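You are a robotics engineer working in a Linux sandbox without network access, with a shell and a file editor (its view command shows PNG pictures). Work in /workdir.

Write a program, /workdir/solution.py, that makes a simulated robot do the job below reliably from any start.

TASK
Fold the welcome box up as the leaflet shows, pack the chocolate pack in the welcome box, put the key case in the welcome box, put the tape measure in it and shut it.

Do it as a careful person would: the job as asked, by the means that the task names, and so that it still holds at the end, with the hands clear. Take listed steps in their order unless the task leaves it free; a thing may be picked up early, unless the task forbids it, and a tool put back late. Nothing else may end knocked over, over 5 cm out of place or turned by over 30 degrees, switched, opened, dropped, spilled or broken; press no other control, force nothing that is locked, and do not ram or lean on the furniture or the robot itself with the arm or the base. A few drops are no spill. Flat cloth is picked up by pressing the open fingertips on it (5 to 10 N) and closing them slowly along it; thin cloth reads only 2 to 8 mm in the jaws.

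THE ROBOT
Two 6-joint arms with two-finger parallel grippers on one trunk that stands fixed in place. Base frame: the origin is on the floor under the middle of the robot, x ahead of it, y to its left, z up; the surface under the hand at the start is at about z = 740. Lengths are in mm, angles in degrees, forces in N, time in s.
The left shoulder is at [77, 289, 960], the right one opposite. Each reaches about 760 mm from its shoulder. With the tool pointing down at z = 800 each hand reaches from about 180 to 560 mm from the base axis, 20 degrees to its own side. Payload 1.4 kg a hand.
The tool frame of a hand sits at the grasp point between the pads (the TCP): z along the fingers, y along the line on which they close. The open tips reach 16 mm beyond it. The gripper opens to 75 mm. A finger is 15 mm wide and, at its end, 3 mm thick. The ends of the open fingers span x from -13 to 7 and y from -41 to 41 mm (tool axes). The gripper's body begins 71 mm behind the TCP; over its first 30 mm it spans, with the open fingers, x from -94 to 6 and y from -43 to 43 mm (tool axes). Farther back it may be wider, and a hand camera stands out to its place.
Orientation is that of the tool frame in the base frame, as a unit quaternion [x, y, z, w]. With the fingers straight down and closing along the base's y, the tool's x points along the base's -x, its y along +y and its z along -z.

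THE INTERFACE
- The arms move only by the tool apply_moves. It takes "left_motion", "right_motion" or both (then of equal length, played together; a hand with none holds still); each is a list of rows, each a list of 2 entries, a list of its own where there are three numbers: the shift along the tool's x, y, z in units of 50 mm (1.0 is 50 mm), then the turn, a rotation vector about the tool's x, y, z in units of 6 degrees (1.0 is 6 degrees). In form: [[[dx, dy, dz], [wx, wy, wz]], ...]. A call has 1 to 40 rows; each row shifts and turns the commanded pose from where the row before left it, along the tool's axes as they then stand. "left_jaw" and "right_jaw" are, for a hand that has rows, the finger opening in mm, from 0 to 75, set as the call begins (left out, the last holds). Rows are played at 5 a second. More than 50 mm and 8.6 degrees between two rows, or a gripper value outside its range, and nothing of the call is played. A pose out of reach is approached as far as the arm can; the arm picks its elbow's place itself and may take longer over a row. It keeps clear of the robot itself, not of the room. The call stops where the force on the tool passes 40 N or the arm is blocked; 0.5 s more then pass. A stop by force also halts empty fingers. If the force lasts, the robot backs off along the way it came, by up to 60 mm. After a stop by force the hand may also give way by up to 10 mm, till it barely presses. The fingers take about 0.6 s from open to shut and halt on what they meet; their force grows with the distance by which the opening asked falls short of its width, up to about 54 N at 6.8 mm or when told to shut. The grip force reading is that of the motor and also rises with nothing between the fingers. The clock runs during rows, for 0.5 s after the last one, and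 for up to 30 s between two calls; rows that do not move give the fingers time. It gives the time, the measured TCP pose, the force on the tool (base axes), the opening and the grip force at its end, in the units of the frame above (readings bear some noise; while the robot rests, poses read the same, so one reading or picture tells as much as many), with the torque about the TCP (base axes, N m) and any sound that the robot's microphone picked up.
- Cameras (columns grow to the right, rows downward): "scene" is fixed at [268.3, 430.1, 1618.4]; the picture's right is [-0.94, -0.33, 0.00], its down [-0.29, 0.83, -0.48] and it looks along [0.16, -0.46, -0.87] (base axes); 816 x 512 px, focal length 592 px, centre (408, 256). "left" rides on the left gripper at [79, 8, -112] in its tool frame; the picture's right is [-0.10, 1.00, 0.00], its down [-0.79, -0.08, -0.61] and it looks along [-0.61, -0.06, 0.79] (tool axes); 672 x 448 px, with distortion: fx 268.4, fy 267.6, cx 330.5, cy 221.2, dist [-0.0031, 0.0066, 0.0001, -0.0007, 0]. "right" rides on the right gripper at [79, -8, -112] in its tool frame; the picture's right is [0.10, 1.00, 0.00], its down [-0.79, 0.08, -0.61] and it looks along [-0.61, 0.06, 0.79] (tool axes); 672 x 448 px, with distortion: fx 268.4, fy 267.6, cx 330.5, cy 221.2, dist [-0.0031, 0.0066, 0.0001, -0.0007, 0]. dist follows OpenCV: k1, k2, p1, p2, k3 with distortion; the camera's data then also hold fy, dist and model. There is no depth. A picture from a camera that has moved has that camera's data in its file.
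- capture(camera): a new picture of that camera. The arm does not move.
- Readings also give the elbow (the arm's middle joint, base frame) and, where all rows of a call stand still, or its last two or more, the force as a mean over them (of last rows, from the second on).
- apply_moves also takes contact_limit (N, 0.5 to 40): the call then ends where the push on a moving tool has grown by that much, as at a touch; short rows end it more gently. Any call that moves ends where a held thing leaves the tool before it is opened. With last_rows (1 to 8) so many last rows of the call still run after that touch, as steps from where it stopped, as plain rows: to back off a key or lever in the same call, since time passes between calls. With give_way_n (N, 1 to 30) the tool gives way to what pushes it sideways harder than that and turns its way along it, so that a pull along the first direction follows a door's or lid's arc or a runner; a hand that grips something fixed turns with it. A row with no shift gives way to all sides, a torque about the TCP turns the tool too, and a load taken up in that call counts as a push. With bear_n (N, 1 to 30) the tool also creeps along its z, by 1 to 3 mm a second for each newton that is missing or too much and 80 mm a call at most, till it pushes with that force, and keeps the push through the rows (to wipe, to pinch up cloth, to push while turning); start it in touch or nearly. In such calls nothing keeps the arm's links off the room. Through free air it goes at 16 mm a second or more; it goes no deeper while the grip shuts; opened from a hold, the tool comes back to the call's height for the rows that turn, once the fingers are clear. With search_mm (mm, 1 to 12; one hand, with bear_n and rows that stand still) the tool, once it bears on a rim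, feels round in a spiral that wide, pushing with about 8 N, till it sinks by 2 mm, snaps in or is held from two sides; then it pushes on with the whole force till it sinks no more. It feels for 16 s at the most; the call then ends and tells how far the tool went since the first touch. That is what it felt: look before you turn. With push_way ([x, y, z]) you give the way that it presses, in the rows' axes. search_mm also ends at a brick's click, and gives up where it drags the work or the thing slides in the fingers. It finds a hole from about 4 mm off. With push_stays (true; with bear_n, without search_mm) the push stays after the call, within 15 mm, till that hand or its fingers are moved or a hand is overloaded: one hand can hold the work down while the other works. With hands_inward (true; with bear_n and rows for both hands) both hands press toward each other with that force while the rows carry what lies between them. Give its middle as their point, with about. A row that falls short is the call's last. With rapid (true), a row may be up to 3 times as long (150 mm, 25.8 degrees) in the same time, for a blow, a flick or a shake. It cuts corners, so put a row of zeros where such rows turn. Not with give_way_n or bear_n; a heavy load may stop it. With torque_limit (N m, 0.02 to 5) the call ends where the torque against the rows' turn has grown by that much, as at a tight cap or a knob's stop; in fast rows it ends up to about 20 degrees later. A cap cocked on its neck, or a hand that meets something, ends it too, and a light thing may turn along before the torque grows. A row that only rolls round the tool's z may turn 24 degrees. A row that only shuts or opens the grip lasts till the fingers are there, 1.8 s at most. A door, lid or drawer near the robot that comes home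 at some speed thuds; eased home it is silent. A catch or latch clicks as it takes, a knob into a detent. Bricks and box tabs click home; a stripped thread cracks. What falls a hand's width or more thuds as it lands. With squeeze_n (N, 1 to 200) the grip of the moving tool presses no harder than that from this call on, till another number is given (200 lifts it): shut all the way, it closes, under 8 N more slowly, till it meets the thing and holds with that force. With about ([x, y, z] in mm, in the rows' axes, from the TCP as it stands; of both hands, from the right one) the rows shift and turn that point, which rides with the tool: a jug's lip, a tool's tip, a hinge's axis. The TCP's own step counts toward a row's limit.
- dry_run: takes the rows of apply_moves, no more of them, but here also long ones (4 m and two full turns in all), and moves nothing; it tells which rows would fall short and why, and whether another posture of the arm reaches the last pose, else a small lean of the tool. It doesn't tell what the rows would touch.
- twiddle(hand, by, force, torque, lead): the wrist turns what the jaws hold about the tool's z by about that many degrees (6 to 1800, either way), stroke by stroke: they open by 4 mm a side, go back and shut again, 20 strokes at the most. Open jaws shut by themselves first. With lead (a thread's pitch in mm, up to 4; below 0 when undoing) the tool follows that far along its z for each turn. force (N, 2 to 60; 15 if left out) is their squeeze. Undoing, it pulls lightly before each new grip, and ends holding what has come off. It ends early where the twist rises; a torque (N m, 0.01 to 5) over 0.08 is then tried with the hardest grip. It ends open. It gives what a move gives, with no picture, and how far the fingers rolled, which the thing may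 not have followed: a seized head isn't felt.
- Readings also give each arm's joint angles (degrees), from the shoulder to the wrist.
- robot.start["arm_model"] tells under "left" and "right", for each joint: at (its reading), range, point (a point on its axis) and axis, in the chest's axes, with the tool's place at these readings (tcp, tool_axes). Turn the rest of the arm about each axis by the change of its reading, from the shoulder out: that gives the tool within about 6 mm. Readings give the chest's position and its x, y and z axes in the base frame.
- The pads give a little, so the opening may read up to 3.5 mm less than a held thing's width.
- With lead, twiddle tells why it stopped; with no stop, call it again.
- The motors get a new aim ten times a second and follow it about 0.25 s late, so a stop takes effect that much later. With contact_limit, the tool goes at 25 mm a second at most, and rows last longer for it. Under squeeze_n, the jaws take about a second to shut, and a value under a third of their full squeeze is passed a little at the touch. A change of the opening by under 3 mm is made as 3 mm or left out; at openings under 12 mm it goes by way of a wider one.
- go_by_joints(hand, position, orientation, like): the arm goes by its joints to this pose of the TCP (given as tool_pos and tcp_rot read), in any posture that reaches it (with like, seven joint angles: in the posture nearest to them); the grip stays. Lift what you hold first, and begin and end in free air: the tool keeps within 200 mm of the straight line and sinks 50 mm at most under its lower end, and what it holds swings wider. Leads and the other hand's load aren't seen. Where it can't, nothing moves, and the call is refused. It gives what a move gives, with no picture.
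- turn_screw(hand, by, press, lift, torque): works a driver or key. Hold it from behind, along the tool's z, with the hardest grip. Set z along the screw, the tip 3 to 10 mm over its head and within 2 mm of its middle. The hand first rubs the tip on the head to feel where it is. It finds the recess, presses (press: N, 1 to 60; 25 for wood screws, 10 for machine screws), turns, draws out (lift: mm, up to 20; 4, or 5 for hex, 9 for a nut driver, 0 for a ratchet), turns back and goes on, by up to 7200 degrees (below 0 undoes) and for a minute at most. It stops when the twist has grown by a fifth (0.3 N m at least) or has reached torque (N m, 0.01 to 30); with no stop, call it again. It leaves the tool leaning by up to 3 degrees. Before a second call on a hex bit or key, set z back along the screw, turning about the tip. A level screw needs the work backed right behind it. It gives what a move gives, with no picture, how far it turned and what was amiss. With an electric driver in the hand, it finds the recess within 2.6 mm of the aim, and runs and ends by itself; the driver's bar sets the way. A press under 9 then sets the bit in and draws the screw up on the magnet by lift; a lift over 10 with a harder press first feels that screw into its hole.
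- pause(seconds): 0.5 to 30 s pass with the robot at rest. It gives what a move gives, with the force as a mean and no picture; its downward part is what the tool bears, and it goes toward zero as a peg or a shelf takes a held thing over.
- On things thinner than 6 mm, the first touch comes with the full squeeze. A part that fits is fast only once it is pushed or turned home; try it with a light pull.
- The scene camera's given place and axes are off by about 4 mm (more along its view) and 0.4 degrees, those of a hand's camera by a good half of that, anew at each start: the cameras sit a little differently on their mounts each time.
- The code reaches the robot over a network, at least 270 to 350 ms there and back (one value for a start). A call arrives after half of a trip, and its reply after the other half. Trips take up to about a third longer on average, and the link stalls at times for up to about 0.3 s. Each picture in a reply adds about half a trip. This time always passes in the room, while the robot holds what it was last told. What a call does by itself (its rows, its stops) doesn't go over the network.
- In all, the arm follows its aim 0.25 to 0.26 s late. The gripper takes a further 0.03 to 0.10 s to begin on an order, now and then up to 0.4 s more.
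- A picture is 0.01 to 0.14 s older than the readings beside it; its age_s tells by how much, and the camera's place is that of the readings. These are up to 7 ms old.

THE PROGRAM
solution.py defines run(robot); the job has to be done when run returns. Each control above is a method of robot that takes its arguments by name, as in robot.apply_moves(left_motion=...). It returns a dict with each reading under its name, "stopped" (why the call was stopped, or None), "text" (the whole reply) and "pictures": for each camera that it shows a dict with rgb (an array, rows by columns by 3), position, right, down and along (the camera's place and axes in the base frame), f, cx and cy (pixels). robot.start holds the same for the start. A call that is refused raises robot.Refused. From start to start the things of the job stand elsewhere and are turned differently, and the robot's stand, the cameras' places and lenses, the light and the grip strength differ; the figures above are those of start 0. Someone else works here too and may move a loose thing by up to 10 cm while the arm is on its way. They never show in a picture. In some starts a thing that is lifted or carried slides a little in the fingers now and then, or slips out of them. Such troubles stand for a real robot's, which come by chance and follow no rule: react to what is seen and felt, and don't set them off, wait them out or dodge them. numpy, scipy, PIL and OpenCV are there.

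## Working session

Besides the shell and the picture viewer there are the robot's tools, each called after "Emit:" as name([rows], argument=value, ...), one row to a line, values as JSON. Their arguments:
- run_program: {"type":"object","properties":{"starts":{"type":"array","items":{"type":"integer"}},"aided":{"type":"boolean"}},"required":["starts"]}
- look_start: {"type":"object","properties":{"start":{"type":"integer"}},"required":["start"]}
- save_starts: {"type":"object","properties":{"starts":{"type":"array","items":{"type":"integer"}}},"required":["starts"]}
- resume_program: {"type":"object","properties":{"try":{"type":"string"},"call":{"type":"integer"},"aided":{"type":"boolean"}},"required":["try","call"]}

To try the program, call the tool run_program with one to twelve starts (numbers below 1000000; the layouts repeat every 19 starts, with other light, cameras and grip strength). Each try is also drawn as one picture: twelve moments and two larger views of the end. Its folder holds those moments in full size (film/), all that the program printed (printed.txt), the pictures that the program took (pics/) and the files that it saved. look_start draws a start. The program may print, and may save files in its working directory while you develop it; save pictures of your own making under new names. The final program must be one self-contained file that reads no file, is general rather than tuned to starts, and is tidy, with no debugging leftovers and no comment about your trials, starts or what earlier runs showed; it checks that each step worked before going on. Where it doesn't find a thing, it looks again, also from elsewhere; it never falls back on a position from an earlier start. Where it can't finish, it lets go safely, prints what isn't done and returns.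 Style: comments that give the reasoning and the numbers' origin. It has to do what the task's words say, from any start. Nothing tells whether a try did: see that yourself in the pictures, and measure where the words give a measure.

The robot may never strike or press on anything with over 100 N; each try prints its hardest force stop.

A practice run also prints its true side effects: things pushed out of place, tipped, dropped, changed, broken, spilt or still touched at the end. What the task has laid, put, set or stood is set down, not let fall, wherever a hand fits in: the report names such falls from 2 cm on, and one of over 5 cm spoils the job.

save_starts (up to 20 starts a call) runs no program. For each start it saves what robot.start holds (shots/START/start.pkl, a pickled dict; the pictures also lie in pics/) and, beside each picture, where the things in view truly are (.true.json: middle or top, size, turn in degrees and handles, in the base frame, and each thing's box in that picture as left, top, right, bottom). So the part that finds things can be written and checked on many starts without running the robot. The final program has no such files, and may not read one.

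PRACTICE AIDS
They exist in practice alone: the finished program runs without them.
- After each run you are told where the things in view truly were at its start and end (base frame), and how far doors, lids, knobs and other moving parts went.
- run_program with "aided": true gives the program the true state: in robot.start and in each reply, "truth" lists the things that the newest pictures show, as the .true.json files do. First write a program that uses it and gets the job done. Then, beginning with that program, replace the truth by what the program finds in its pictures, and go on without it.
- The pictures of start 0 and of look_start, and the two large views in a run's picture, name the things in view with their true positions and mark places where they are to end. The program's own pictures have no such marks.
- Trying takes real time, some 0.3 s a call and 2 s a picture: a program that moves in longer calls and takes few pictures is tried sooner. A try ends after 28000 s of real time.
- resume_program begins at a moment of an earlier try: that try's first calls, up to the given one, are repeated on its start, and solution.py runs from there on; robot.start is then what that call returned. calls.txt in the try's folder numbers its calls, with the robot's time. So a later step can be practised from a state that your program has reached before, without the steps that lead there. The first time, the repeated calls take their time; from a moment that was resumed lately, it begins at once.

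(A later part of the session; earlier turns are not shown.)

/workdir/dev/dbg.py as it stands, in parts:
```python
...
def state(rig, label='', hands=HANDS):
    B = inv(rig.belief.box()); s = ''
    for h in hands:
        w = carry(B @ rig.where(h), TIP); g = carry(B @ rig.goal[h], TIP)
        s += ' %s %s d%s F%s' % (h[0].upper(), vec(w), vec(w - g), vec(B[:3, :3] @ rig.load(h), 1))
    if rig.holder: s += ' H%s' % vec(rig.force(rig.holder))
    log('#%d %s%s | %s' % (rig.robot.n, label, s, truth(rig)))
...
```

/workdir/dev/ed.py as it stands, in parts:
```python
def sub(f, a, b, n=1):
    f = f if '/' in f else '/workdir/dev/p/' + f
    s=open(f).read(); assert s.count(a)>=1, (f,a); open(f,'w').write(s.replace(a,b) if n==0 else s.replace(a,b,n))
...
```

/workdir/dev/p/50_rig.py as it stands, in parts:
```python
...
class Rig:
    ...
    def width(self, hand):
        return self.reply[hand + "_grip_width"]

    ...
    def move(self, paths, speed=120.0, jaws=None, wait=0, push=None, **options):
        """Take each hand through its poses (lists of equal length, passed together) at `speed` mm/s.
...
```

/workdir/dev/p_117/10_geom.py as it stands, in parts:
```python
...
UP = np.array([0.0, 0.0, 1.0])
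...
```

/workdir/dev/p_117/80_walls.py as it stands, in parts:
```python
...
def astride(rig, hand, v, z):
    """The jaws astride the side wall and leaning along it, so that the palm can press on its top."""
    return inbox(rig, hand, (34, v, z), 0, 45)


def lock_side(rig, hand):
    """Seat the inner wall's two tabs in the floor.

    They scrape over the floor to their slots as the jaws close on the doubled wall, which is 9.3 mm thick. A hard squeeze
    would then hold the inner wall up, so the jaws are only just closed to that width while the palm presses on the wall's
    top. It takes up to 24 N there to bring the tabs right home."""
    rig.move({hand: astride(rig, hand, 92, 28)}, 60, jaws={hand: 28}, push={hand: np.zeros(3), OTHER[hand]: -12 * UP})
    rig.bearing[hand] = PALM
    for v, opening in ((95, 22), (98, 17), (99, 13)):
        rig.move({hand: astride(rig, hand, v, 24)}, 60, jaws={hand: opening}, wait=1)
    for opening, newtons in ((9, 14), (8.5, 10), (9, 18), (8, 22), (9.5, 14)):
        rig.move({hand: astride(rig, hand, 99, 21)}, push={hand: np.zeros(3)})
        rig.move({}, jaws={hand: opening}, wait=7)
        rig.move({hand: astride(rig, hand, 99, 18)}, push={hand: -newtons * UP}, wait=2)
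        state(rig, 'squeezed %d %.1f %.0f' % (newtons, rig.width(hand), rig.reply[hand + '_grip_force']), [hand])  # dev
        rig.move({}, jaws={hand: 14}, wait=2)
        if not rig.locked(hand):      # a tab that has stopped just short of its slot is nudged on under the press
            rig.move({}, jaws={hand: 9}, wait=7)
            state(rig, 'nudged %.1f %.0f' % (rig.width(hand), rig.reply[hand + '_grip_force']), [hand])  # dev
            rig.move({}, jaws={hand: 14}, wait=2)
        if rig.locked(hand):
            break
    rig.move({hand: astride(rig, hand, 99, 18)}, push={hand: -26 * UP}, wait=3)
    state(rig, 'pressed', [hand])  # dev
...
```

```bash
cd /workdir; cat > /tmp/e.py <<'E'
from ed import *
sub('dev/p/80_walls.py','''    top. It takes up to 24 N there to bring the tabs right home."""
''','''    top. It takes up to 24 N there to bring the tabs right home."""
    def gripping():     # jaws that only just touch read under 10 N; those that have squeezed, 20 to 60 N
        return rig.reply[hand + "_grip_force"] > 15

''')
sub('dev/p/80_walls.py','''        rig.move({}, jaws={hand: opening}, wait=7)
        rig.move({hand: astride(rig, hand, 99, 18)}, push={hand: -newtons * UP}, wait=2)
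        state(rig, 'squeezed %d %.1f %.0f' % (newtons, rig.width(hand), rig.reply[hand + '_grip_force']), [hand])  # dev
''','''        for width in (opening, 9.5, 10, 11):
            rig.move({}, jaws={hand: width}, wait=7)
            state(rig, 'closed %.1f %.1f %.0f' % (width, rig.width(hand), rig.reply[hand + '_grip_force']), [hand])  # dev
            if not gripping():
                break
        rig.move({hand: astride(rig, hand, 99, 18)}, push={hand: -newtons * UP}, wait=2)
        state(rig, 'squeezed %d %.1f %.0f' % (newtons, rig.width(hand), rig.reply[hand + '_grip_force']), [hand])  # dev
        if gripping():      # the hand hangs on the card then; let go under the press, it would strike the wall's top
            rig.move({}, push={hand: np.zeros(3)})
''')
E
PYTHONPATH=/workdir/dev python3 /tmp/e.py; dev/build.sh dev/stub.py
```

```text
(no output)
```

Emit:
run_program(starts=[2036,2030,2026,2025,2038,2039,2040,2041,2042,2043], aided=true)

```text
start 2036: the program ran to its end; ended at 1021 s after 475 calls; force stops 0; side effects: none; picture: runs/122_start2036/film.png
truly, at the start (base frame, mm): welcome box middle [471.0, -100.0, 741.0], turned -112.0 degrees; chocolate pack middle [559.0, -461.0, 748.0], turned 159.0 degrees; welcome box inside top [475.0, -101.0, 743.0], turned -112.0 degrees; key case middle [399.0, 314.0, 748.0], turned -151.0 degrees; tape measure middle [472.0, 198.0, 748.0], turned -135.0 degrees; welcome box right front ear middle [338.0, -182.0, 741.0], turned to -0.0 degrees (shut 90.0, open 0.0); welcome box right outer wall middle [418.0, -227.0, 741.0], turned to -0.0 degrees (shut 90.0, open 0.0); welcome box right wall top middle [404.0, -262.0, 741.0], turned to -0.0 degrees (shut 90.0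, open 0.0); welcome box right inner wall middle [390.0, -297.0, 741.0], turned to -0.0 degrees (shut 90.0, open 0.0); welcome box front wall middle [385.0, -64.0, 741.0], turned to 0.0 degrees (shut 90.0, open 0.0); welcome box left front ear middle [434.0, 52.0, 741.0], turned to -0.0 degrees (shut 90.0, open 0.0); welcome box right back ear middle [508.0, -252.0, 741.0], turned to -0.0 degrees (shut 90.0, open 0.0); welcome box back wall middle [558.0, -136.0, 741.0], turned to -0.0 degrees (shut 90.0, open 0.0); welcome box left outer wall middle [524.0, 28.0, 741.0], turned to -0.0 degrees (shut 90.0, open 0.0); welcome box left wall top middle [538.0, 63.0, 741.0], turned to -0.0 degrees (shut 90.0, open 0.0); welcome box left inner wall middle [552.0, 97.0, 741.0], turned to 0.0 degrees (shut 90.0, open 0.0)
truly, at the end (base frame, mm): welcome box middle [396.0, 8.0, 741.0], turned -95.0 degrees; welcome box right wall top middle [387.0, -92.0, 811.0], turned to 90.1 degrees (shut 90.0, open 0.0); welcome box left wall top middle [404.0, 108.0, 811.0], turned to 89.3 degrees (shut 90.0, open 0.0); welcome box right outer wall middle [387.0, -95.0, 776.0], turned to 89.6 degrees (shut 90.0, open 0.0); welcome box right lid wing middle [390.0, -82.0, 783.0], turned to 93.8 degrees (shut 90.0, open 0.0); welcome box right inner wall middle [388.0, -88.0, 777.0], turned to 89.3 degrees (shut 90.0, open 0.0); welcome box left outer wall middle [405.0, 111.0, 776.0], turned to 89.6 degrees (shut 90.0, open 0.0); welcome box left inner wall middle [404.0, 104.0, 777.0], turned to 90.1 degrees (shut 90.0, open 0.0); welcome box lid middle [396.0, 8.0, 808.0], turned to 91.5 degrees (shut 90.0, open 0.0); welcome box front wall middle [337.0, 13.0, 776.0], turned to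 89.4 degrees (shut 90.0, open 0.0); welcome box tuck flap middle [340.0, 13.0, 775.0], turned to 88.1 degrees (shut 90.0, open 0.0); welcome box back wall middle [454.0, 3.0, 776.0], turned to 90.8 degrees (shut 90.0, open 0.0)
truly, parts that move: welcome box right front ear turns from 90 (shut) to 0 (open) degrees: -0 at the start, -16.1 to 154 on the way, 89.5 at the end; welcome box right outer wall turns from 90 (shut) to 0 (open) degrees: -0 at the start, -0.4 to 90.4 on the way, 89.6 at the end; welcome box right wall top turns from 90 (shut) to 0 (open) degrees: -0 at the start, -0 to 99.6 on the way, 90.1 at the end; welcome box right inner wall turns from 90 (shut) to 0 (open) degrees: -0 at the start, -6.5 to 110.2 on the way, 89.3 at the end; welcome box front wall turns from 90 (shut) to 0 (open) degrees: 0 at the start, 0 to 142.4 on the way, 89.4 at the end; welcome box left front ear turns from 90 (shut) to 0 (open) degrees: -0 at the start, -16.1 to 149.3 on the way, 89.5 at the end; welcome box right back ear turns from 90 (shut) to 0 (open) degrees: -0 at the start, -24 to 143.4 on the way, 89.5 at the end; welcome box back wall turns from 90 (shut) to 0 (open) degrees: -0 at the start, -0 to 145.2 on the way, 90.8 at the end

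start 2030: the program ran to its end; ended at 1049 s after 468 calls; force stops 1, the hardest at 40 N; side effects: none; picture: runs/122_start2030/film.png
truly, at the start (base frame, mm): welcome box middle [460.0, -31.0, 741.0], turned -82.0 degrees; chocolate pack middle [462.0, -382.0, 748.0], turned 10.0 degrees; welcome box inside top [464.0, -31.0, 743.0], turned -82.0 degrees; key case middle [684.0, 239.0, 748.0], turned -138.0 degrees; tape measure middle [435.0, 341.0, 748.0], turned -34.0 degrees; welcome box left front ear middle [352.0, 82.0, 741.0], turned to -0.0 degrees (shut 90.0, open 0.0); welcome box left wall top middle [436.0, 143.0, 741.0], turned to 0.0 degrees (shut 90.0, open 0.0); welcome box left inner wall middle [431.0, 180.0, 741.0], turned to 0.0 degrees (shut 90.0, open 0.0); welcome box left outer wall middle [441.0, 106.0, 741.0], turned to -0.0 degrees (shut 90.0, open 0.0); welcome box right front ear middle [385.0, -169.0, 741.0], turned to -0.0 degrees (shut 90.0, open 0.0); welcome box front wall middle [367.0, -44.0, 741.0], turned to 0.0 degrees (shut 90.0, open 0.0); welcome box left back ear middle [534.0, 106.0, 741.0], turned to 0.0 degrees (shut 90.0, open 0.0); welcome box right outer wall middle [478.0, -168.0, 741.0], turned to -0.0 degrees (shut 90.0, open 0.0); welcome box right wall top middle [483.0, -206.0, 741.0], turned to 0.0 degrees (shut 90.0, open 0.0); welcome box right inner wall middle [488.0, -242.0, 741.0], turned to 0.0 degrees (shut 90.0, open 0.0); welcome box back wall middle [552.0, -19.0, 741.0], turned to -0.0 degrees (shut 90.0, open 0.0)
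truly, at the end (base frame, mm): welcome box middle [391.0, 18.0, 741.0], turned -93.0 degrees; welcome box right wall top middle [385.0, -82.0, 811.0], turned to 89.9 degrees (shut 90.0, open 0.0); welcome box left wall top middle [397.0, 118.0, 810.0], turned to 90.5 degrees (shut 90.0, open 0.0); welcome box right outer wall middle [385.0, -86.0, 776.0], turned to 89.6 degrees (shut 90.0, open 0.0); welcome box right lid wing middle [387.0, -73.0, 782.0], turned to 91.7 degrees (shut 90.0, open 0.0); welcome box left outer wall middle [397.0, 121.0, 776.0], turned to 89.6 degrees (shut 90.0, open 0.0); welcome box right inner wall middle [386.0, -78.0, 777.0], turned to 89.5 degrees (shut 90.0, open 0.0); welcome box left inner wall middle [396.0, 114.0, 776.0], turned to 88.9 degrees (shut 90.0, open 0.0); welcome box lid middle [392.0, 18.0, 808.0], turned to 91.5 degrees (shut 90.0, open 0.0); welcome box front wall middle [332.0, 21.0, 776.0], turned to 89.4 degrees (shut 90.0, open 0.0); welcome box tuck flap middle [335.0, 21.0, 775.0], turned to 88.1 degrees (shut 90.0, open 0.0); welcome box back wall middle [449.0, 15.0, 776.0], turned to 90.8 degrees (shut 90.0, open 0.0)
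truly, parts that move: welcome box left front ear turns from 90 (shut) to 0 (open) degrees: -0 at the start, -21.2 to 152.5 on the way, 89.5 at the end; welcome box left wall top turns from 90 (shut) to 0 (open) degrees: 0 at the start, 0 to 97.8 on the way, 90.5 at the end; welcome box left inner wall turns from 90 (shut) to 0 (open) degrees: 0 at the start, -7 to 110.3 on the way, 88.9 at the end; welcome box left outer wall turns from 90 (shut) to 0 (open) degrees: -0 at the start, -1.7 to 90.4 on the way, 89.6 at the end; welcome box right front ear turns from 90 (shut) to 0 (open) degrees: -0 at the start, -21.2 to 146.4 on the way, 89.5 at the end; welcome box front wall turns from 90 (shut) to 0 (open) degrees: 0 at the start, 0 to 144.1 on the way, 89.4 at the end; welcome box left back ear turns from 90 (shut) to 0 (open) degrees: 0 at the start, -23.5 to 144.5 on the way, 89.5 at the end; welcome box right outer wall turns from 90 (shut) to 0 (open) degrees: -0 at the start, -0 to 90.4 on the way, 89.6 at the end

start 2026: the program ran to its end; ended at 986 s after 454 calls; force stops 0; side effects: none; picture: runs/122_start2026/film.png
truly, at the start (base frame, mm): welcome box middle [400.0, -141.0, 741.0], turned -78.0 degrees; chocolate pack middle [462.0, -485.0, 748.0], turned -167.0 degrees; welcome box inside top [404.0, -140.0, 743.0], turned -78.0 degrees; key case middle [412.0, 188.0, 748.0], turned 145.0 degrees; tape measure middle [579.0, 219.0, 748.0], turned 158.0 degrees; welcome box right front ear middle [335.0, -283.0, 741.0], turned to -0.0 degrees (shut 90.0, open 0.0); welcome box front wall middle [309.0, -159.0, 741.0], turned to 0.0 degrees (shut 90.0, open 0.0); welcome box left front ear middle [284.0, -35.0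, 741.0], turned to -0.0 degrees (shut 90.0, open 0.0); welcome box left inner wall middle [357.0, 68.0, 741.0], turned to 0.0 degrees (shut 90.0, open 0.0); welcome box left wall top middle [365.0, 32.0, 741.0], turned to 0.0 degrees (shut 90.0, open 0.0); welcome box left outer wall middle [372.0, -5.0, 741.0], turned to -0.0 degrees (shut 90.0, open 0.0); welcome box right outer wall middle [428.0, -276.0, 741.0], turned to -0.0 degrees (shut 90.0, open 0.0); welcome box right wall top middle [436.0, -313.0, 741.0], turned to 0.0 degrees (shut 90.0, open 0.0); welcome box right inner wall middle [443.0, -349.0, 741.0], turned to 0.0 degrees (shut 90.0, open 0.0); welcome box left back ear middle [465.0, 2.0, 741.0], turned to 0.0 degrees (shut 90.0, open 0.0); welcome box right back ear middle [516.0, -246.0, 741.0], turned to 0.0 degrees (shut 90.0, open 0.0)
truly, at the end (base frame, mm): welcome box middle [403.0, 12.0, 741.0], turned -97.0 degrees; welcome box right wall top middle [391.0, -87.0, 810.0], turned to 90.5 degrees (shut 90.0, open 0.0); welcome box left wall top middle [415.0, 112.0, 810.0], turned to 90.9 degrees (shut 90.0, open 0.0); welcome box right outer wall middle [391.0, -91.0, 776.0], turned to 89.6 degrees (shut 90.0, open 0.0); welcome box right lid wing middle [394.0, -77.0, 783.0], turned to 95.7 degrees (shut 90.0, open 0.0); welcome box right inner wall middle [392.0, -84.0, 776.0], turned to 88.9 degrees (shut 90.0, open 0.0); welcome box left outer wall middle [416.0, 115.0, 776.0], turned to 89.6 degrees (shut 90.0, open 0.0); welcome box left inner wall middle [415.0, 108.0, 776.0], turned to 88.5 degrees (shut 90.0, open 0.0); welcome box lid middle [404.0, 12.0, 808.0], turned to 91.5 degrees (shut 90.0, open 0.0); welcome box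 front wall middle [344.0, 19.0, 776.0], turned to 89.4 degrees (shut 90.0, open 0.0); welcome box tuck flap middle [347.0, 19.0, 775.0], turned to 88.1 degrees (shut 90.0, open 0.0); welcome box back wall middle [461.0, 5.0, 776.0], turned to 90.8 degrees (shut 90.0, open 0.0)
truly, parts that move: welcome box right front ear turns from 90 (shut) to 0 (open) degrees: -0 at the start, -20.3 to 151.8 on the way, 89.5 at the end; welcome box front wall turns from 90 (shut) to 0 (open) degrees: 0 at the start, 0 to 143.8 on the way, 89.4 at the end; welcome box left front ear turns from 90 (shut) to 0 (open) degrees: -0 at the start, -20.3 to 148.6 on the way, 89.5 at the end; welcome box left inner wall turns from 90 (shut) to 0 (open) degrees: 0 at the start, -6.3 to 107.5 on the way, 88.5 at the end; welcome box left wall top turns from 90 (shut) to 0 (open) degrees: 0 at the start, 0 to 98.1 on the way, 90.9 at the end; welcome box left outer wall turns from 90 (shut) to 0 (open) degrees: -0 at the start, -2.8 to 90.4 on the way, 89.6 at the end; welcome box right outer wall turns from 90 (shut) to 0 (open) degrees: -0 at the start, -0 to 90.4 on the way, 89.6 at the end; welcome box right wall top turns from 90 (shut) to 0 (open) degrees: 0 at the start, 0 to 99.6 on the way, 90.5 at the end

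start 2025: the program ran to its end; ended at 1007 s after 449 calls; force stops 2, the hardest at 40 N; side effects: none; picture: runs/122_start2025/film.png
truly, at the start (base frame, mm): welcome box middle [361.0, 5.0, 741.0], turned -75.0 degrees; chocolate pack middle [364.0, -328.0, 748.0], turned -135.0 degrees; welcome box inside top [365.0, 6.0, 743.0], turned -75.0 degrees; key case middle [660.0, 268.0, 748.0], turned 85.0 degrees; tape measure middle [500.0, 395.0, 748.0], turned -122.0 degrees; welcome box right front ear middle [306.0, -141.0, 741.0], turned to -0.0 degrees (shut 90.0, open 0.0); welcome box right outer wall middle [398.0, -128.0, 741.0], turned to -0.0 degrees (shut 90.0, open 0.0); welcome box front wall middle [271.0, -20.0, 741.0], turned to 0.0 degrees (shut 90.0, open 0.0); welcome box right wall top middle [408.0, -164.0, 741.0], turned to 0.0 degrees (shut 90.0, open 0.0); welcome box right inner wall middle [418.0, -200.0, 741.0], turned to 0.0 degrees (shut 90.0, open 0.0); welcome box right back ear middle [483.0, -92.0, 741.0], turned to 0.0 degrees (shut 90.0, open 0.0); welcome box left wall top middle [314.0, 175.0, 741.0], turned to 0.0 degrees (shut 90.0, open 0.0); welcome box left outer wall middle [324.0, 138.0, 741.0], turned to -0.0 degrees (shut 90.0, open 0.0); welcome box back wall middle [451.0, 30.0, 741.0], turned to -0.0 degrees (shut 90.0, open 0.0); welcome box left inner wall middle [304.0, 211.0, 741.0], turned to 0.0 degrees (shut 90.0, open 0.0); welcome box left front ear middle [239.0, 102.0, 741.0], turned to -0.0 degrees (shut 90.0, open 0.0)
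truly, at the end (base frame, mm): welcome box middle [393.0, 2.0, 741.0], turned -92.0 degrees; welcome box right wall top middle [390.0, -98.0, 810.0], turned to 90.7 degrees (shut 90.0, open 0.0); welcome box left wall top middle [397.0, 102.0, 811.0], turned to 90.2 degrees (shut 90.0, open 0.0); welcome box right outer wall middle [390.0, -102.0, 776.0], turned to 89.6 degrees (shut 90.0, open 0.0); welcome box right lid wing middle [392.0, -89.0, 783.0], turned to 93.8 degrees (shut 90.0, open 0.0); welcome box right inner wall middle [390.0, -95.0, 776.0], turned to 88.7 degrees (shut 90.0, open 0.0); welcome box left outer wall middle [397.0, 105.0, 776.0], turned to 89.6 degrees (shut 90.0, open 0.0); welcome box left lid wing middle [398.0, 92.0, 783.0], turned to 94.2 degrees (shut 90.0, open 0.0); welcome box left inner wall middle [397.0, 98.0, 777.0], turned to 89.2 degrees (shut 90.0, open 0.0); welcome box lid middle [394.0, 2.0, 808.0], turned to 91.5 degrees (shut 90.0, open 0.0); welcome box front wall middle [334.0, 4.0, 776.0], turned to 89.4 degrees (shut 90.0, open 0.0); welcome box back wall middle [452.0, 0.0, 776.0], turned to 90.8 degrees (shut 90.0, open 0.0)
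truly, parts that move: welcome box right front ear turns from 90 (shut) to 0 (open) degrees: -0 at the start, -27.9 to 152.6 on the way, 89.5 at the end; welcome box right outer wall turns from 90 (shut) to 0 (open) degrees: -0 at the start, -0 to 90.4 on the way, 89.6 at the end; welcome box front wall turns from 90 (shut) to 0 (open) degrees: 0 at the start, 0 to 146.9 on the way, 89.4 at the end; welcome box right wall top turns from 90 (shut) to 0 (open) degrees: 0 at the start, 0 to 99.6 on the way, 90.7 at the end; welcome box right inner wall turns from 90 (shut) to 0 (open) degrees: 0 at the start, -4.9 to 107.4 on the way, 88.7 at the end; welcome box right back ear turns from 90 (shut) to 0 (open) degrees: 0 at the start, -25.3 to 146.8 on the way, 89.5 at the end; welcome box left wall top turns from 90 (shut) to 0 (open) degrees: 0 at the start, 0 to 93.9 on the way, 90.2 at the end; welcome box left outer wall turns from 90 (shut) to 0 (open) degrees: -0 at the start, -0 to 90.4 on the way, 89.6 at the end

start 2038: the program ran to its end; ended at 1000 s after 444 calls; force stops 0; side effects: none; picture: runs/122_start2038/film.png
truly, at the start (base frame, mm): welcome box middle [352.0, 148.0, 741.0], turned -116.0 degrees; chocolate pack middle [512.0, -251.0, 748.0], turned 112.0 degrees; welcome box inside top [355.0, 147.0, 743.0], turned -116.0 degrees; key case middle [371.0, 472.0, 748.0], turned -120.0 degrees; tape measure middle [569.0, 359.0, 748.0], turned 15.0 degrees; welcome box right wall top middle [274.0, -10.0, 741.0], turned to 0.0 degrees (shut 90.0, open 0.0); welcome box right outer wall middle [291.0, 24.0, 741.0], turned to -0.0 degrees (shut 90.0, open 0.0); welcome box right inner wall middle [258.0, -43.0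, 741.0], turned to 0.0 degrees (shut 90.0, open 0.0); welcome box left front ear middle [325.0, 302.0, 741.0], turned to -0.0 degrees (shut 90.0, open 0.0); welcome box left outer wall middle [413.0, 272.0, 741.0], turned to -0.0 degrees (shut 90.0, open 0.0); welcome box left wall top middle [429.0, 306.0, 741.0], turned to 0.0 degrees (shut 90.0, open 0.0); welcome box right front ear middle [213.0, 76.0, 741.0], turned to -0.0 degrees (shut 90.0, open 0.0); welcome box right back ear middle [379.0, -6.0, 741.0], turned to 0.0 degrees (shut 90.0, open 0.0); welcome box left inner wall middle [446.0, 340.0, 741.0], turned to 0.0 degrees (shut 90.0, open 0.0); welcome box front wall middle [268.0, 189.0, 741.0], turned to 0.0 degrees (shut 90.0, open 0.0); welcome box left back ear middle [490.0, 221.0, 741.0], turned to 0.0 degrees (shut 90.0, open 0.0)
truly, at the end (base frame, mm): welcome box right wall top middle [393.0, -91.0, 811.0], turned to 90.2 degrees (shut 90.0, open 0.0); welcome box left wall top middle [394.0, 109.0, 810.0], turned to 90.5 degrees (shut 90.0, open 0.0); welcome box right outer wall middle [393.0, -94.0, 776.0], turned to 89.6 degrees (shut 90.0, open 0.0); welcome box left outer wall middle [394.0, 113.0, 776.0], turned to 89.6 degrees (shut 90.0, open 0.0); welcome box right lid wing middle [394.0, -83.0, 782.0], turned to 90.6 degrees (shut 90.0, open 0.0); welcome box left lid wing middle [395.0, 100.0, 783.0], turned to 92.9 degrees (shut 90.0, open 0.0); welcome box right inner wall middle [393.0, -87.0, 777.0], turned to 89.2 degrees (shut 90.0, open 0.0); welcome box left inner wall middle [394.0, 105.0, 776.0], turned to 88.9 degrees (shut 90.0, open 0.0); welcome box lid middle [394.0, 9.0, 808.0], turned to 91.5 degrees (shut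 90.0, open 0.0); welcome box front wall middle [334.0, 9.0, 776.0], turned to 89.4 degrees (shut 90.0, open 0.0); welcome box tuck flap middle [337.0, 9.0, 775.0], turned to 88.1 degrees (shut 90.0, open 0.0); welcome box back wall middle [452.0, 9.0, 776.0], turned to 90.8 degrees (shut 90.0, open 0.0)
truly, parts that move: welcome box right wall top turns from 90 (shut) to 0 (open) degrees: 0 at the start, 0 to 99.6 on the way, 90.2 at the end; welcome box right outer wall turns from 90 (shut) to 0 (open) degrees: -0 at the start, -0 to 90.4 on the way, 89.6 at the end; welcome box right inner wall turns from 90 (shut) to 0 (open) degrees: 0 at the start, -6.9 to 99.1 on the way, 89.2 at the end; welcome box left front ear turns from 90 (shut) to 0 (open) degrees: -0 at the start, -22.3 to 144.7 on the way, 89.5 at the end; welcome box left outer wall turns from 90 (shut) to 0 (open) degrees: -0 at the start, -0 to 90.4 on the way, 89.6 at the end; welcome box left wall top turns from 90 (shut) to 0 (open) degrees: 0 at the start, 0 to 98.8 on the way, 90.5 at the end; welcome box right front ear turns from 90 (shut) to 0 (open) degrees: -0 at the start, -22.3 to 152.9 on the way, 89.5 at the end; welcome box right back ear turns from 90 (shut) to 0 (open) degrees: 0 at the start, -23.3 to 146.6 on the way, 89.5 at the end

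start 2039: the program ran to its end; ended at 1121 s after 529 calls; force stops 0; side effects: none; picture: runs/122_start2039/film.png
truly, at the start (base frame, mm): welcome box middle [368.0, -5.0, 741.0], turned -96.0 degrees; chocolate pack middle [411.0, -416.0, 748.0], turned -123.0 degrees; welcome box inside top [372.0, -6.0, 743.0], turned -96.0 degrees; key case middle [436.0, 300.0, 748.0], turned 118.0 degrees; tape measure middle [299.0, 187.0, 748.0], turned -18.0 degrees; welcome box left front ear middle [290.0, 130.0, 741.0], turned to -0.0 degrees (shut 90.0, open 0.0); welcome box left outer wall middle [383.0, 132.0, 741.0], turned to -0.0 degrees (shut 90.0, open 0.0); welcome box left wall top middle [387.0, 170.0, 741.0], turned to 0.0 degrees (shut 90.0, open 0.0); welcome box front wall middle [276.0, 5.0, 741.0], turned to 0.0 degrees (shut 90.0, open 0.0); welcome box left inner wall middle [391.0, 207.0, 741.0], turned to 0.0 degrees (shut 90.0, open 0.0); welcome box right front ear middle [263.0, -121.0, 741.0], turned to -0.0 degrees (shut 90.0, open 0.0); welcome box left back ear middle [474.0, 110.0, 741.0], turned to 0.0 degrees (shut 90.0, open 0.0); welcome box right outer wall middle [353.0, -142.0, 741.0], turned to -0.0 degrees (shut 90.0, open 0.0); welcome box back wall middle [461.0, -15.0, 741.0], turned to -0.0 degrees (shut 90.0, open 0.0); welcome box right wall top middle [349.0, -180.0, 741.0], turned to 0.0 degrees (shut 90.0, open 0.0); welcome box right inner wall middle [345.0, -217.0, 741.0], turned to 0.0 degrees (shut 90.0, open 0.0)
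truly, at the end (base frame, mm): welcome box middle [397.0, 6.0, 741.0], turned -91.0 degrees; welcome box right wall top middle [395.0, -94.0, 810.0], turned to 90.8 degrees (shut 90.0, open 0.0); welcome box left wall top middle [400.0, 106.0, 811.0], turned to 90.1 degrees (shut 90.0, open 0.0); welcome box right outer wall middle [395.0, -98.0, 776.0], turned to 89.6 degrees (shut 90.0, open 0.0); welcome box left outer wall middle [400.0, 109.0, 776.0], turned to 89.6 degrees (shut 90.0, open 0.0); welcome box right lid wing middle [397.0, -85.0, 782.0], turned to 92.8 degrees (shut 90.0, open 0.0); welcome box right inner wall middle [395.0, -90.0, 776.0], turned to 88.6 degrees (shut 90.0, open 0.0); welcome box left inner wall middle [400.0, 102.0, 777.0], turned to 89.3 degrees (shut 90.0, open 0.0); welcome box lid middle [398.0, 6.0, 808.0], turned to 91.5 degrees (shut 90.0, open 0.0); welcome box front wall middle [338.0, 7.0, 776.0], turned to 89.4 degrees (shut 90.0, open 0.0); welcome box tuck flap middle [341.0, 7.0, 775.0], turned to 88.1 degrees (shut 90.0, open 0.0); welcome box back wall middle [456.0, 4.0, 776.0], turned to 90.8 degrees (shut 90.0, open 0.0)
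truly, parts that move: welcome box left front ear turns from 90 (shut) to 0 (open) degrees: -0 at the start, -16.2 to 146.1 on the way, 89.5 at the end; welcome box left outer wall turns from 90 (shut) to 0 (open) degrees: -0 at the start, -0 to 90.4 on the way, 89.6 at the end; welcome box left wall top turns from 90 (shut) to 0 (open) degrees: 0 at the start, 0 to 92.7 on the way, 90.1 at the end; welcome box front wall turns from 90 (shut) to 0 (open) degrees: 0 at the start, 0 to 142.4 on the way, 89.4 at the end; welcome box left inner wall turns from 90 (shut) to 0 (open) degrees: 0 at the start, -5.2 to 109.5 on the way, 89.3 at the end; welcome box right front ear turns from 90 (shut) to 0 (open) degrees: -0 at the start, -16.2 to 153.6 on the way, 89.5 at the end; welcome box left back ear turns from 90 (shut) to 0 (open) degrees: 0 at the start, -27.9 to 141.2 on the way, 89.5 at the end; welcome box right outer wall turns from 90 (shut) to 0 (open) degrees: -0 at the start, -0 to 90.4 on the way, 89.6 at the end
moving the key case aside: stopped in row 11 (left hand): the held thing left the tool; the commanded pose is now the measured one; looking again
packing the tape measure: stopped in row 29 (left hand): the held thing left the tool; the commanded pose is now the measured one; looking again
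packing the tape measure: stopped in row 25 (left hand): the held thing left the tool; the commanded pose is now the measured one; looking again

start 2040: the program ran to its end; ended at 1028 s after 452 calls; force stops 0; side effects: none; picture: runs/122_start2040/film.png
truly, at the start (base frame, mm): welcome box middle [355.0, -33.0, 741.0], turned -95.0 degrees; chocolate pack middle [352.0, -375.0, 748.0], turned -70.0 degrees; welcome box inside top [359.0, -33.0, 743.0], turned -95.0 degrees; key case middle [415.0, 371.0, 748.0], turned -99.0 degrees; tape measure middle [477.0, 241.0, 748.0], turned -164.0 degrees; welcome box right outer wall middle [342.0, -170.0, 741.0], turned to -0.0 degrees (shut 90.0, open 0.0); welcome box right front ear middle [251.0, -150.0, 741.0], turned to -0.0 degrees (shut 90.0, open 0.0); welcome box right wall top middle [338.0, -208.0, 741.0], turned to 0.0 degrees (shut 90.0, open 0.0); welcome box front wall middle [262.0, -24.0, 741.0], turned to 0.0 degrees (shut 90.0, open 0.0); welcome box right back ear middle [435.0, -167.0, 741.0], turned to 0.0 degrees (shut 90.0, open 0.0); welcome box left front ear middle [275.0, 101.0, 741.0], turned to -0.0 degrees (shut 90.0, open 0.0); welcome box right inner wall middle [335.0, -245.0, 741.0], turned to 0.0 degrees (shut 90.0, open 0.0); welcome box left wall top middle [371.0, 142.0, 741.0], turned to 0.0 degrees (shut 90.0, open 0.0); welcome box left inner wall middle [374.0, 179.0, 741.0], turned to 0.0 degrees (shut 90.0, open 0.0); welcome box left outer wall middle [367.0, 104.0, 741.0], turned to -0.0 degrees (shut 90.0, open 0.0); welcome box back wall middle [448.0, -42.0, 741.0], turned to -0.0 degrees (shut 90.0, open 0.0)
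truly, at the end (base frame, mm): welcome box middle [407.0, 7.0, 741.0], turned -95.0 degrees; welcome box right wall top middle [398.0, -93.0, 810.0], turned to 90.9 degrees (shut 90.0, open 0.0); welcome box left wall top middle [415.0, 107.0, 810.0], turned to 90.5 degrees (shut 90.0, open 0.0); welcome box right outer wall middle [398.0, -96.0, 776.0], turned to 89.6 degrees (shut 90.0, open 0.0); welcome box right lid wing middle [401.0, -84.0, 782.0], turned to 93.1 degrees (shut 90.0, open 0.0); welcome box left outer wall middle [416.0, 110.0, 776.0], turned to 89.6 degrees (shut 90.0, open 0.0); welcome box right inner wall middle [399.0, -89.0, 776.0], turned to 88.5 degrees (shut 90.0, open 0.0); welcome box left inner wall middle [415.0, 103.0, 776.0], turned to 88.9 degrees (shut 90.0, open 0.0); welcome box lid middle [407.0, 7.0, 808.0], turned to 91.5 degrees (shut 90.0, open 0.0); welcome box front wall middle [348.0, 12.0, 776.0], turned to 89.4 degrees (shut 90.0, open 0.0); welcome box tuck flap middle [351.0, 12.0, 775.0], turned to 88.1 degrees (shut 90.0, open 0.0); welcome box back wall middle [465.0, 2.0, 776.0], turned to 90.8 degrees (shut 90.0, open 0.0)
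truly, parts that move: welcome box right outer wall turns from 90 (shut) to 0 (open) degrees: -0 at the start, -0 to 90.4 on the way, 89.6 at the end; welcome box right front ear turns from 90 (shut) to 0 (open) degrees: -0 at the start, -22.1 to 153.6 on the way, 89.5 at the end; welcome box right wall top turns from 90 (shut) to 0 (open) degrees: 0 at the start, 0 to 99.6 on the way, 90.9 at the end; welcome box front wall turns from 90 (shut) to 0 (open) degrees: 0 at the start, 0 to 144.5 on the way, 89.4 at the end; welcome box right back ear turns from 90 (shut) to 0 (open) degrees: 0 at the start, -23.7 to 142.5 on the way, 89.5 at the end; welcome box left front ear turns from 90 (shut) to 0 (open) degrees: -0 at the start, -22.1 to 149.4 on the way, 89.5 at the end; welcome box right inner wall turns from 90 (shut) to 0 (open) degrees: 0 at the start, -6.3 to 105.9 on the way, 88.5 at the end; welcome box left wall top turns from 90 (shut) to 0 (open) degrees: 0 at the start, 0 to 98.6 on the way, 90.5 at the end

start 2041: the program ran to its end; ended at 977 s after 443 calls; force stops 1, the hardest at 40 N; side effects: none; picture: runs/122_start2041/film.png
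truly, at the start (base frame, mm): welcome box middle [350.0, -25.0, 741.0], turned -85.0 degrees; chocolate pack middle [347.0, -386.0, 748.0], turned 97.0 degrees; welcome box inside top [354.0, -24.0, 743.0], turned -85.0 degrees; key case middle [245.0, 184.0, 748.0], turned 92.0 degrees; tape measure middle [275.0, 328.0, 748.0], turned 81.0 degrees; welcome box right front ear middle [270.0, -159.0, 741.0], turned to -0.0 degrees (shut 90.0, open 0.0); welcome box right outer wall middle [363.0, -162.0, 741.0], turned to -0.0 degrees (shut 90.0, open 0.0); welcome box front wall middle [257.0, -34.0, 741.0], turned to 0.0 degrees (shut 90.0, open 0.0); welcome box right wall top middle [366.0, -200.0, 741.0], turned to 0.0 degrees (shut 90.0, open 0.0); welcome box right inner wall middle [370.0, -237.0, 741.0], turned to 0.0 degrees (shut 90.0, open 0.0); welcome box right back ear middle [453.0, -142.0, 741.0], turned to 0.0 degrees (shut 90.0, open 0.0); welcome box back wall middle [443.0, -16.0, 741.0], turned to -0.0 degrees (shut 90.0, open 0.0); welcome box left front ear middle [246.0, 92.0, 741.0], turned to -0.0 degrees (shut 90.0, open 0.0); welcome box left outer wall middle [337.0, 113.0, 741.0], turned to -0.0 degrees (shut 90.0, open 0.0); welcome box left wall top middle [333.0, 150.0, 741.0], turned to 0.0 degrees (shut 90.0, open 0.0); welcome box left inner wall middle [329.0, 187.0, 741.0], turned to 0.0 degrees (shut 90.0, open 0.0)
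truly, at the end (base frame, mm): welcome box middle [409.0, 10.0, 741.0], turned -94.0 degrees; welcome box right wall top middle [403.0, -90.0, 810.0], turned to 90.6 degrees (shut 90.0, open 0.0); welcome box left wall top middle [416.0, 110.0, 811.0], turned to 89.6 degrees (shut 90.0, open 0.0); welcome box right outer wall middle [402.0, -94.0, 776.0], turned to 89.6 degrees (shut 90.0, open 0.0); welcome box left outer wall middle [416.0, 113.0, 776.0], turned to 89.6 degrees (shut 90.0, open 0.0); welcome box right lid wing middle [405.0, -80.0, 783.0], turned to 95.0 degrees (shut 90.0, open 0.0); welcome box right inner wall middle [403.0, -87.0, 776.0], turned to 88.8 degrees (shut 90.0, open 0.0); welcome box left inner wall middle [415.0, 106.0, 777.0], turned to 89.8 degrees (shut 90.0, open 0.0); welcome box lid middle [410.0, 10.0, 808.0], turned to 91.5 degrees (shut 90.0, open 0.0); welcome box front wall middle [350.0, 13.0, 776.0], turned to 89.4 degrees (shut 90.0, open 0.0); welcome box tuck flap middle [353.0, 13.0, 775.0], turned to 88.1 degrees (shut 90.0, open 0.0); welcome box back wall middle [467.0, 6.0, 776.0], turned to 90.8 degrees (shut 90.0, open 0.0)
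truly, parts that move: welcome box right front ear turns from 90 (shut) to 0 (open) degrees: -0 at the start, -15.7 to 148.3 on the way, 89.5 at the end; welcome box right outer wall turns from 90 (shut) to 0 (open) degrees: -0 at the start, -0 to 90.3 on the way, 89.6 at the end; welcome box front wall turns from 90 (shut) to 0 (open) degrees: 0 at the start, 0 to 142.3 on the way, 89.4 at the end; welcome box right wall top turns from 90 (shut) to 0 (open) degrees: 0 at the start, 0 to 99.7 on the way, 90.6 at the end; welcome box right inner wall turns from 90 (shut) to 0 (open) degrees: 0 at the start, -7 to 99.4 on the way, 88.8 at the end; welcome box right back ear turns from 90 (shut) to 0 (open) degrees: 0 at the start, -22.5 to 146.7 on the way, 89.5 at the end; welcome box back wall turns from 90 (shut) to 0 (open) degrees: -0 at the start, -0 to 144.6 on the way, 90.8 at the end; welcome box left front ear turns from 90 (shut) to 0 (open) degrees: -0 at the start, -15.7 to 149.4 on the way, 89.5 at the end

start 2042: the program ran to its end; ended at 1075 s after 481 calls; force stops 1, the hardest at 40 N; side effects: none; picture: runs/122_start2042/film.png
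truly, at the start (base frame, mm): welcome box middle [336.0, 64.0, 741.0], turned -83.0 degrees; chocolate pack middle [487.0, -270.0, 748.0], turned -62.0 degrees; welcome box inside top [340.0, 64.0, 743.0], turned -83.0 degrees; key case middle [304.0, 372.0, 748.0], turned 146.0 degrees; tape measure middle [524.0, 379.0, 748.0], turned -13.0 degrees; welcome box left inner wall middle [309.0, 275.0, 741.0], turned to 0.0 degrees (shut 90.0, open 0.0); welcome box right front ear middle [261.0, -73.0, 741.0], turned to -0.0 degrees (shut 90.0, open 0.0); welcome box left wall top middle [313.0, 238.0, 741.0], turned to 0.0 degrees (shut 90.0, open 0.0); welcome box left outer wall middle [318.0, 201.0, 741.0], turned to -0.0 degrees (shut 90.0, open 0.0); welcome box right outer wall middle [353.0, -73.0, 741.0], turned to -0.0 degrees (shut 90.0, open 0.0); welcome box front wall middle [243.0, 52.0, 741.0], turned to -0.0 degrees (shut 90.0, open 0.0); welcome box right wall top middle [358.0, -111.0, 741.0], turned to 0.0 degrees (shut 90.0, open 0.0); welcome box left front ear middle [228.0, 177.0, 741.0], turned to -0.0 degrees (shut 90.0, open 0.0); welcome box right inner wall middle [363.0, -148.0, 741.0], turned to 0.0 degrees (shut 90.0, open 0.0); welcome box left back ear middle [411.0, 201.0, 741.0], turned to 0.0 degrees (shut 90.0, open 0.0); welcome box right back ear middle [443.0, -50.0, 741.0], turned to 0.0 degrees (shut 90.0, open 0.0)
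truly, at the end (base frame, mm): welcome box middle [388.0, 8.0, 741.0], turned -96.0 degrees; welcome box right wall top middle [377.0, -92.0, 810.0], turned to 90.7 degrees (shut 90.0, open 0.0); welcome box left wall top middle [399.0, 107.0, 810.0], turned to 90.5 degrees (shut 90.0, open 0.0); welcome box right outer wall middle [376.0, -95.0, 776.0], turned to 89.6 degrees (shut 90.0, open 0.0); welcome box right lid wing middle [379.0, -82.0, 783.0], turned to 94.0 degrees (shut 90.0, open 0.0); welcome box right inner wall middle [377.0, -88.0, 776.0], turned to 88.7 degrees (shut 90.0, open 0.0); welcome box left outer wall middle [400.0, 110.0, 776.0], turned to 89.6 degrees (shut 90.0, open 0.0); welcome box left inner wall middle [399.0, 103.0, 776.0], turned to 88.9 degrees (shut 90.0, open 0.0); welcome box lid middle [389.0, 8.0, 808.0], turned to 91.5 degrees (shut 90.0, open 0.0); welcome box front wall middle [329.0, 14.0, 776.0], turned to 89.4 degrees (shut 90.0, open 0.0); welcome box tuck flap middle [332.0, 14.0, 775.0], turned to 88.1 degrees (shut 90.0, open 0.0); welcome box back wall middle [446.0, 1.0, 776.0], turned to 90.8 degrees (shut 90.0, open 0.0)
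truly, parts that move: welcome box left inner wall turns from 90 (shut) to 0 (open) degrees: 0 at the start, -5.7 to 109.9 on the way, 88.9 at the end; welcome box right front ear turns from 90 (shut) to 0 (open) degrees: -0 at the start, -14.4 to 151.9 on the way, 89.5 at the end; welcome box left wall top turns from 90 (shut) to 0 (open) degrees: 0 at the start, 0 to 95.4 on the way, 90.5 at the end; welcome box left outer wall turns from 90 (shut) to 0 (open) degrees: -0 at the start, -0 to 90.4 on the way, 89.6 at the end; welcome box right outer wall turns from 90 (shut) to 0 (open) degrees: -0 at the start, -0 to 90.3 on the way, 89.6 at the end; welcome box front wall turns from 90 (shut) to 0 (open) degrees: -0 at the start, -0 to 141.9 on the way, 89.4 at the end; welcome box right wall top turns from 90 (shut) to 0 (open) degrees: 0 at the start, 0 to 99.6 on the way, 90.7 at the end; welcome box left front ear turns from 90 (shut) to 0 (open) degrees: -0 at the start, -14.4 to 152.3 on the way, 89.5 at the end
packing the chocolate pack: stopped in row 7 (right hand): the held thing left the tool; the commanded pose is now the measured one; looking again

start 2043: the program ran to its end; ended at 991 s after 454 calls; force stops 1, the hardest at 40 N; side effects: none; picture: runs/122_start2043/film.png
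truly, at the start (base frame, mm): welcome box middle [389.0, 30.0, 741.0], turned -75.0 degrees; chocolate pack middle [333.0, -318.0, 748.0], turned -169.0 degrees; welcome box inside top [392.0, 31.0, 743.0], turned -75.0 degrees; key case middle [438.0, 363.0, 748.0], turned 176.0 degrees; tape measure middle [390.0, 494.0, 748.0], turned 154.0 degrees; welcome box left inner wall middle [333.0, 235.0, 741.0], turned to 0.0 degrees (shut 90.0, open 0.0); welcome box left wall top middle [342.0, 200.0, 741.0], turned to 0.0 degrees (shut 90.0, open 0.0); welcome box front wall middle [299.0, 5.0, 741.0], turned to 0.0 degrees (shut 90.0, open 0.0); welcome box right front ear middle [333.0, -116.0, 741.0], turned to -0.0 degrees (shut 90.0, open 0.0); welcome box left outer wall middle [352.0, 163.0, 741.0], turned to -0.0 degrees (shut 90.0, open 0.0); welcome box left back ear middle [444.0, 176.0, 741.0], turned to 0.0 degrees (shut 90.0, open 0.0); welcome box right outer wall middle [425.0, -103.0, 741.0], turned to -0.0 degrees (shut 90.0, open 0.0); welcome box left front ear middle [266.0, 128.0, 741.0], turned to -0.0 degrees (shut 90.0, open 0.0); welcome box left lid wing middle [537.0, 192.0, 741.0], turned to 0.0 degrees (shut 90.0, open 0.0); welcome box right wall top middle [435.0, -140.0, 741.0], turned to 0.0 degrees (shut 90.0, open 0.0); welcome box right inner wall middle [444.0, -176.0, 741.0], turned to 0.0 degrees (shut 90.0, open 0.0)
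truly, at the end (base frame, mm): welcome box middle [399.0, 4.0, 741.0], turned -94.0 degrees; welcome box right wall top middle [393.0, -96.0, 811.0], turned to 89.9 degrees (shut 90.0, open 0.0); welcome box left wall top middle [406.0, 104.0, 810.0], turned to 90.6 degrees (shut 90.0, open 0.0); welcome box right outer wall middle [393.0, -99.0, 776.0], turned to 89.6 degrees (shut 90.0, open 0.0); welcome box right lid wing middle [395.0, -85.0, 783.0], turned to 96.3 degrees (shut 90.0, open 0.0); welcome box right inner wall middle [393.0, -92.0, 777.0], turned to 89.5 degrees (shut 90.0, open 0.0); welcome box left outer wall middle [406.0, 107.0, 776.0], turned to 89.6 degrees (shut 90.0, open 0.0); welcome box left inner wall middle [405.0, 100.0, 776.0], turned to 88.8 degrees (shut 90.0, open 0.0); welcome box lid middle [400.0, 4.0, 808.0], turned to 91.5 degrees (shut 90.0, open 0.0); welcome box front wall middle [340.0, 8.0, 776.0], turned to 89.4 degrees (shut 90.0, open 0.0); welcome box tuck flap middle [343.0, 7.0, 775.0], turned to 88.1 degrees (shut 90.0, open 0.0); welcome box back wall middle [458.0, 0.0, 776.0], turned to 90.8 degrees (shut 90.0, open 0.0)
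truly, parts that move: welcome box left inner wall turns from 90 (shut) to 0 (open) degrees: 0 at the start, -7.3 to 109.7 on the way, 88.8 at the end; welcome box left wall top turns from 90 (shut) to 0 (open) degrees: 0 at the start, 0 to 92.6 on the way, 90.6 at the end; welcome box front wall turns from 90 (shut) to 0 (open) degrees: 0 at the start, 0 to 141.8 on the way, 89.4 at the end; welcome box right front ear turns from 90 (shut) to 0 (open) degrees: -0 at the start, -14.1 to 147.2 on the way, 89.5 at the end; welcome box left outer wall turns from 90 (shut) to 0 (open) degrees: -0 at the start, -0 to 90.4 on the way, 89.6 at the end; welcome box left back ear turns from 90 (shut) to 0 (open) degrees: 0 at the start, -19.5 to 142.6 on the way, 89.5 at the end; welcome box right outer wall turns from 90 (shut) to 0 (open) degrees: -0 at the start, -0 to 90.4 on the way, 89.6 at the end; welcome box left front ear turns from 90 (shut) to 0 (open) degrees: -0 at the start, -14.1 to 152.4 on the way, 89.5 at the end
```

```bash
cd /workdir; python3 dev/final.py; for d in runs/122_*; do echo $d; grep -E "STOPPED.*force|closed|squeezed|nudged|heard|SNAG|GAVE" $d/log.txt | sed 's/stopped in row/r/; s/the force on the tool passed its limit at/FORCE/; s/(the readings are.*//; s/ H(.*//; s/ F(.*//' | cut -c1-110 | tr '\n' ';' | sed 's/  */ /g'; echo; done
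```

```text
undefined set()
unused {'_', 'run', '__init__'}
unused attrs set()
2537 lines; 0 over 130; longest 130
runs/122_start2025
#236 closed 9.0 8.6 30 L (34,98,22) d(0,-1,1);#237 closed 9.5 9.7 1 L (34,98,21) d(0,-1,0); #238 ['heard: click, click'];#238 squeezed 14 9.7 0 L (31,97,17) d(-3,-2,-1); #296 STOPPED r 2 (left hand): FORCE 40 N ; #299 STOPPED r 2 (left hand): FORCE 40 N ;#302 closed 9.0 8.6 59 R (33,-98,22) d(-1,1,1);#303 closed 9.5 9.4 3 R (33,-98,22) d(-1,1,1); #304 ['heard: click, click'];#304 squeezed 14 9.4 3 R (32,-98,18) d(-2,1,0);
runs/122_start2026
#251 closed 9.0 9.3 6 L (32,100,22) d(-2,1,1); #252 ['heard: click, click'];#252 squeezed 14 9.4 6 L (30,99,17) d(-4,0,-1);#315 closed 9.0 9.8 9 R (33,-98,27) d(-1,1,6); #316 ['heard: click, click'];#317 squeezed 14 8.5 57 R (34,-100,20) d(0,-1,2);
runs/122_start2030
#261 closed 9.0 10.0 6 L (33,99,20) d(-1,0,-1);#262 squeezed 14 10.0 6 L (31,99,18) d(-3,0,-0);#264 nudged 10.0 9 L (31,100,18) d(-3,1,-0);#267 closed 8.5 9.2 6 L (32,99,20) d(-2,0,-1);#268 squeezed 10 9.2 6 L (31,100,17) d(-3,1,-1); #269 ['heard: click, click']; #328 STOPPED r 2 (left hand): FORCE 40 N ; #329 ['heard: click, click'];#332 closed 9.0 8.8 50 R (33,-94,23) d(-1,5,2);#333 closed 9.5 9.8 1 R (33,-94,23) d(-1,5,2);#334 squeezed 14 9.5 1 R (31,-95,18) d(-3,4,-0);
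runs/122_start2036
#256 closed 9.0 8.5 52 L (33,97,24) d(-1,-2,3);#257 closed 9.5 10.0 5 L (33,97,24) d(-1,-2,3);#258 squeezed 14 10.2 6 L (32,98,20) d(-2,-1,2);#260 nudged 10.0 10 L (33,97,20) d(-1,-2,2);#263 closed 8.5 9.2 5 L (34,97,21) d(0,-2,-0); #264 ['heard: click, click'];#264 squeezed 10 9.5 6 L (33,98,19) d(-1,-1,1);#331 closed 9.0 8.5 52 R (33,-99,21) d(-1,0,-0);#332 closed 9.5 10.0 6 R (34,-99,21) d(0,0,0);#333 squeezed 14 10.0 6 R (32,-99,19) d(-2,0,1);#335 nudged 10.0 8 R (32,-99,19) d(-2,0,1);#338 closed 8.5 9.2 6 R (33,-99,21) d(-1,0,0); #339 ['heard: click, click'];#339 squeezed 10 9.5 7 R (32,-99,19) d(-2,0,1);
runs/122_start2038
#237 closed 9.0 9.3 4 L (33,99,21) d(-1,0,0); #238 ['heard: click, click'];#238 squeezed 14 9.5 4 L (31,100,17) d(-3,1,-1); #297 ['heard: click, click'];#300 closed 9.0 9.3 5 R (34,-97,20) d(0,2,-1);#301 squeezed 14 9.3 5 R (31,-97,17) d(-3,2,-1);
runs/122_start2039
SNAG r 11 (left hand): the held thing left the tool; the commanded pose is now the measured one;#278 closed 9.0 9.3 6 L (34,99,20) d(0,0,-1); #279 ['heard: click, click'];#279 squeezed 14 9.3 6 L (32,100,17) d(-2,1,-1); #342 ['heard: click, click'];#345 closed 9.0 8.7 54 R (33,-100,21) d(-1,-1,0);#346 closed 9.5 9.6 2 R (32,-100,21) d(-2,-1,-0);#347 squeezed 14 9.9 2 R (31,-101,17) d(-3,-2,-1);SNAG r 29 (left hand): the held thing left the tool; the commanded pose is now the measured one;SNAG r 25 (left hand): the held thing left the tool; the commanded pose is now the measured one;
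runs/122_start2040
#249 closed 9.0 9.3 4 L (33,99,22) d(-1,0,1); #250 ['heard: click, click'];#250 squeezed 14 9.4 4 L (32,100,18) d(-2,1,-0);#315 closed 9.0 9.4 5 R (33,-100,22) d(-1,-1,1); #316 ['heard: click, click'];#316 squeezed 14 9.3 6 R (30,-99,16) d(-4,0,-2);
runs/122_start2041
#240 closed 9.0 9.6 4 L (34,100,21) d(0,1,0); #241 ['heard: click, click'];#241 squeezed 14 9.6 4 L (31,99,17) d(-3,0,-1); #301 STOPPED r 2 (left hand): FORCE 40 N ; #302 ['heard: click, click'];#305 closed 9.0 9.6 4 R (34,-99,20) d(0,0,-1);#306 squeezed 14 9.6 4 R (31,-99,17) d(-3,0,-1);
runs/122_start2042
#254 closed 9.0 10.0 10 L (33,98,22) d(-1,-1,1);#255 squeezed 14 10.0 9 L (32,99,20) d(-2,0,2);#257 nudged 10.0 11 L (32,99,19) d(-2,0,1);#260 closed 8.5 9.2 6 L (34,99,22) d(0,0,1); #261 ['heard: click, click'];#261 squeezed 10 9.5 7 L (33,99,19) d(-1,0,1); #320 STOPPED r 1 (left hand): FORCE 40 N ; #324 ['heard: click, click'];#325 closed 9.0 9.5 6 R (33,-98,24) d(-1,1,3);#326 squeezed 14 9.5 5 R (30,-98,17) d(-4,1,-1);SNAG r 7 (right hand): the held thing left the tool; the commanded pose is now the measured one;
runs/122_start2043
 #251 STOPPED r 2 (right hand): FORCE 40 N ;#257 closed 9.0 9.3 4 L (33,99,22) d(-1,0,1); #258 ['heard: click, click'];#258 squeezed 14 9.3 5 L (30,98,16) d(-4,-1,-2);#321 closed 9.0 9.3 5 R (33,-97,22) d(-1,2,1); #322 ['heard: click, click'];#322 squeezed 14 9.6 6 R (31,-97,18) d(-3,2,0);
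```

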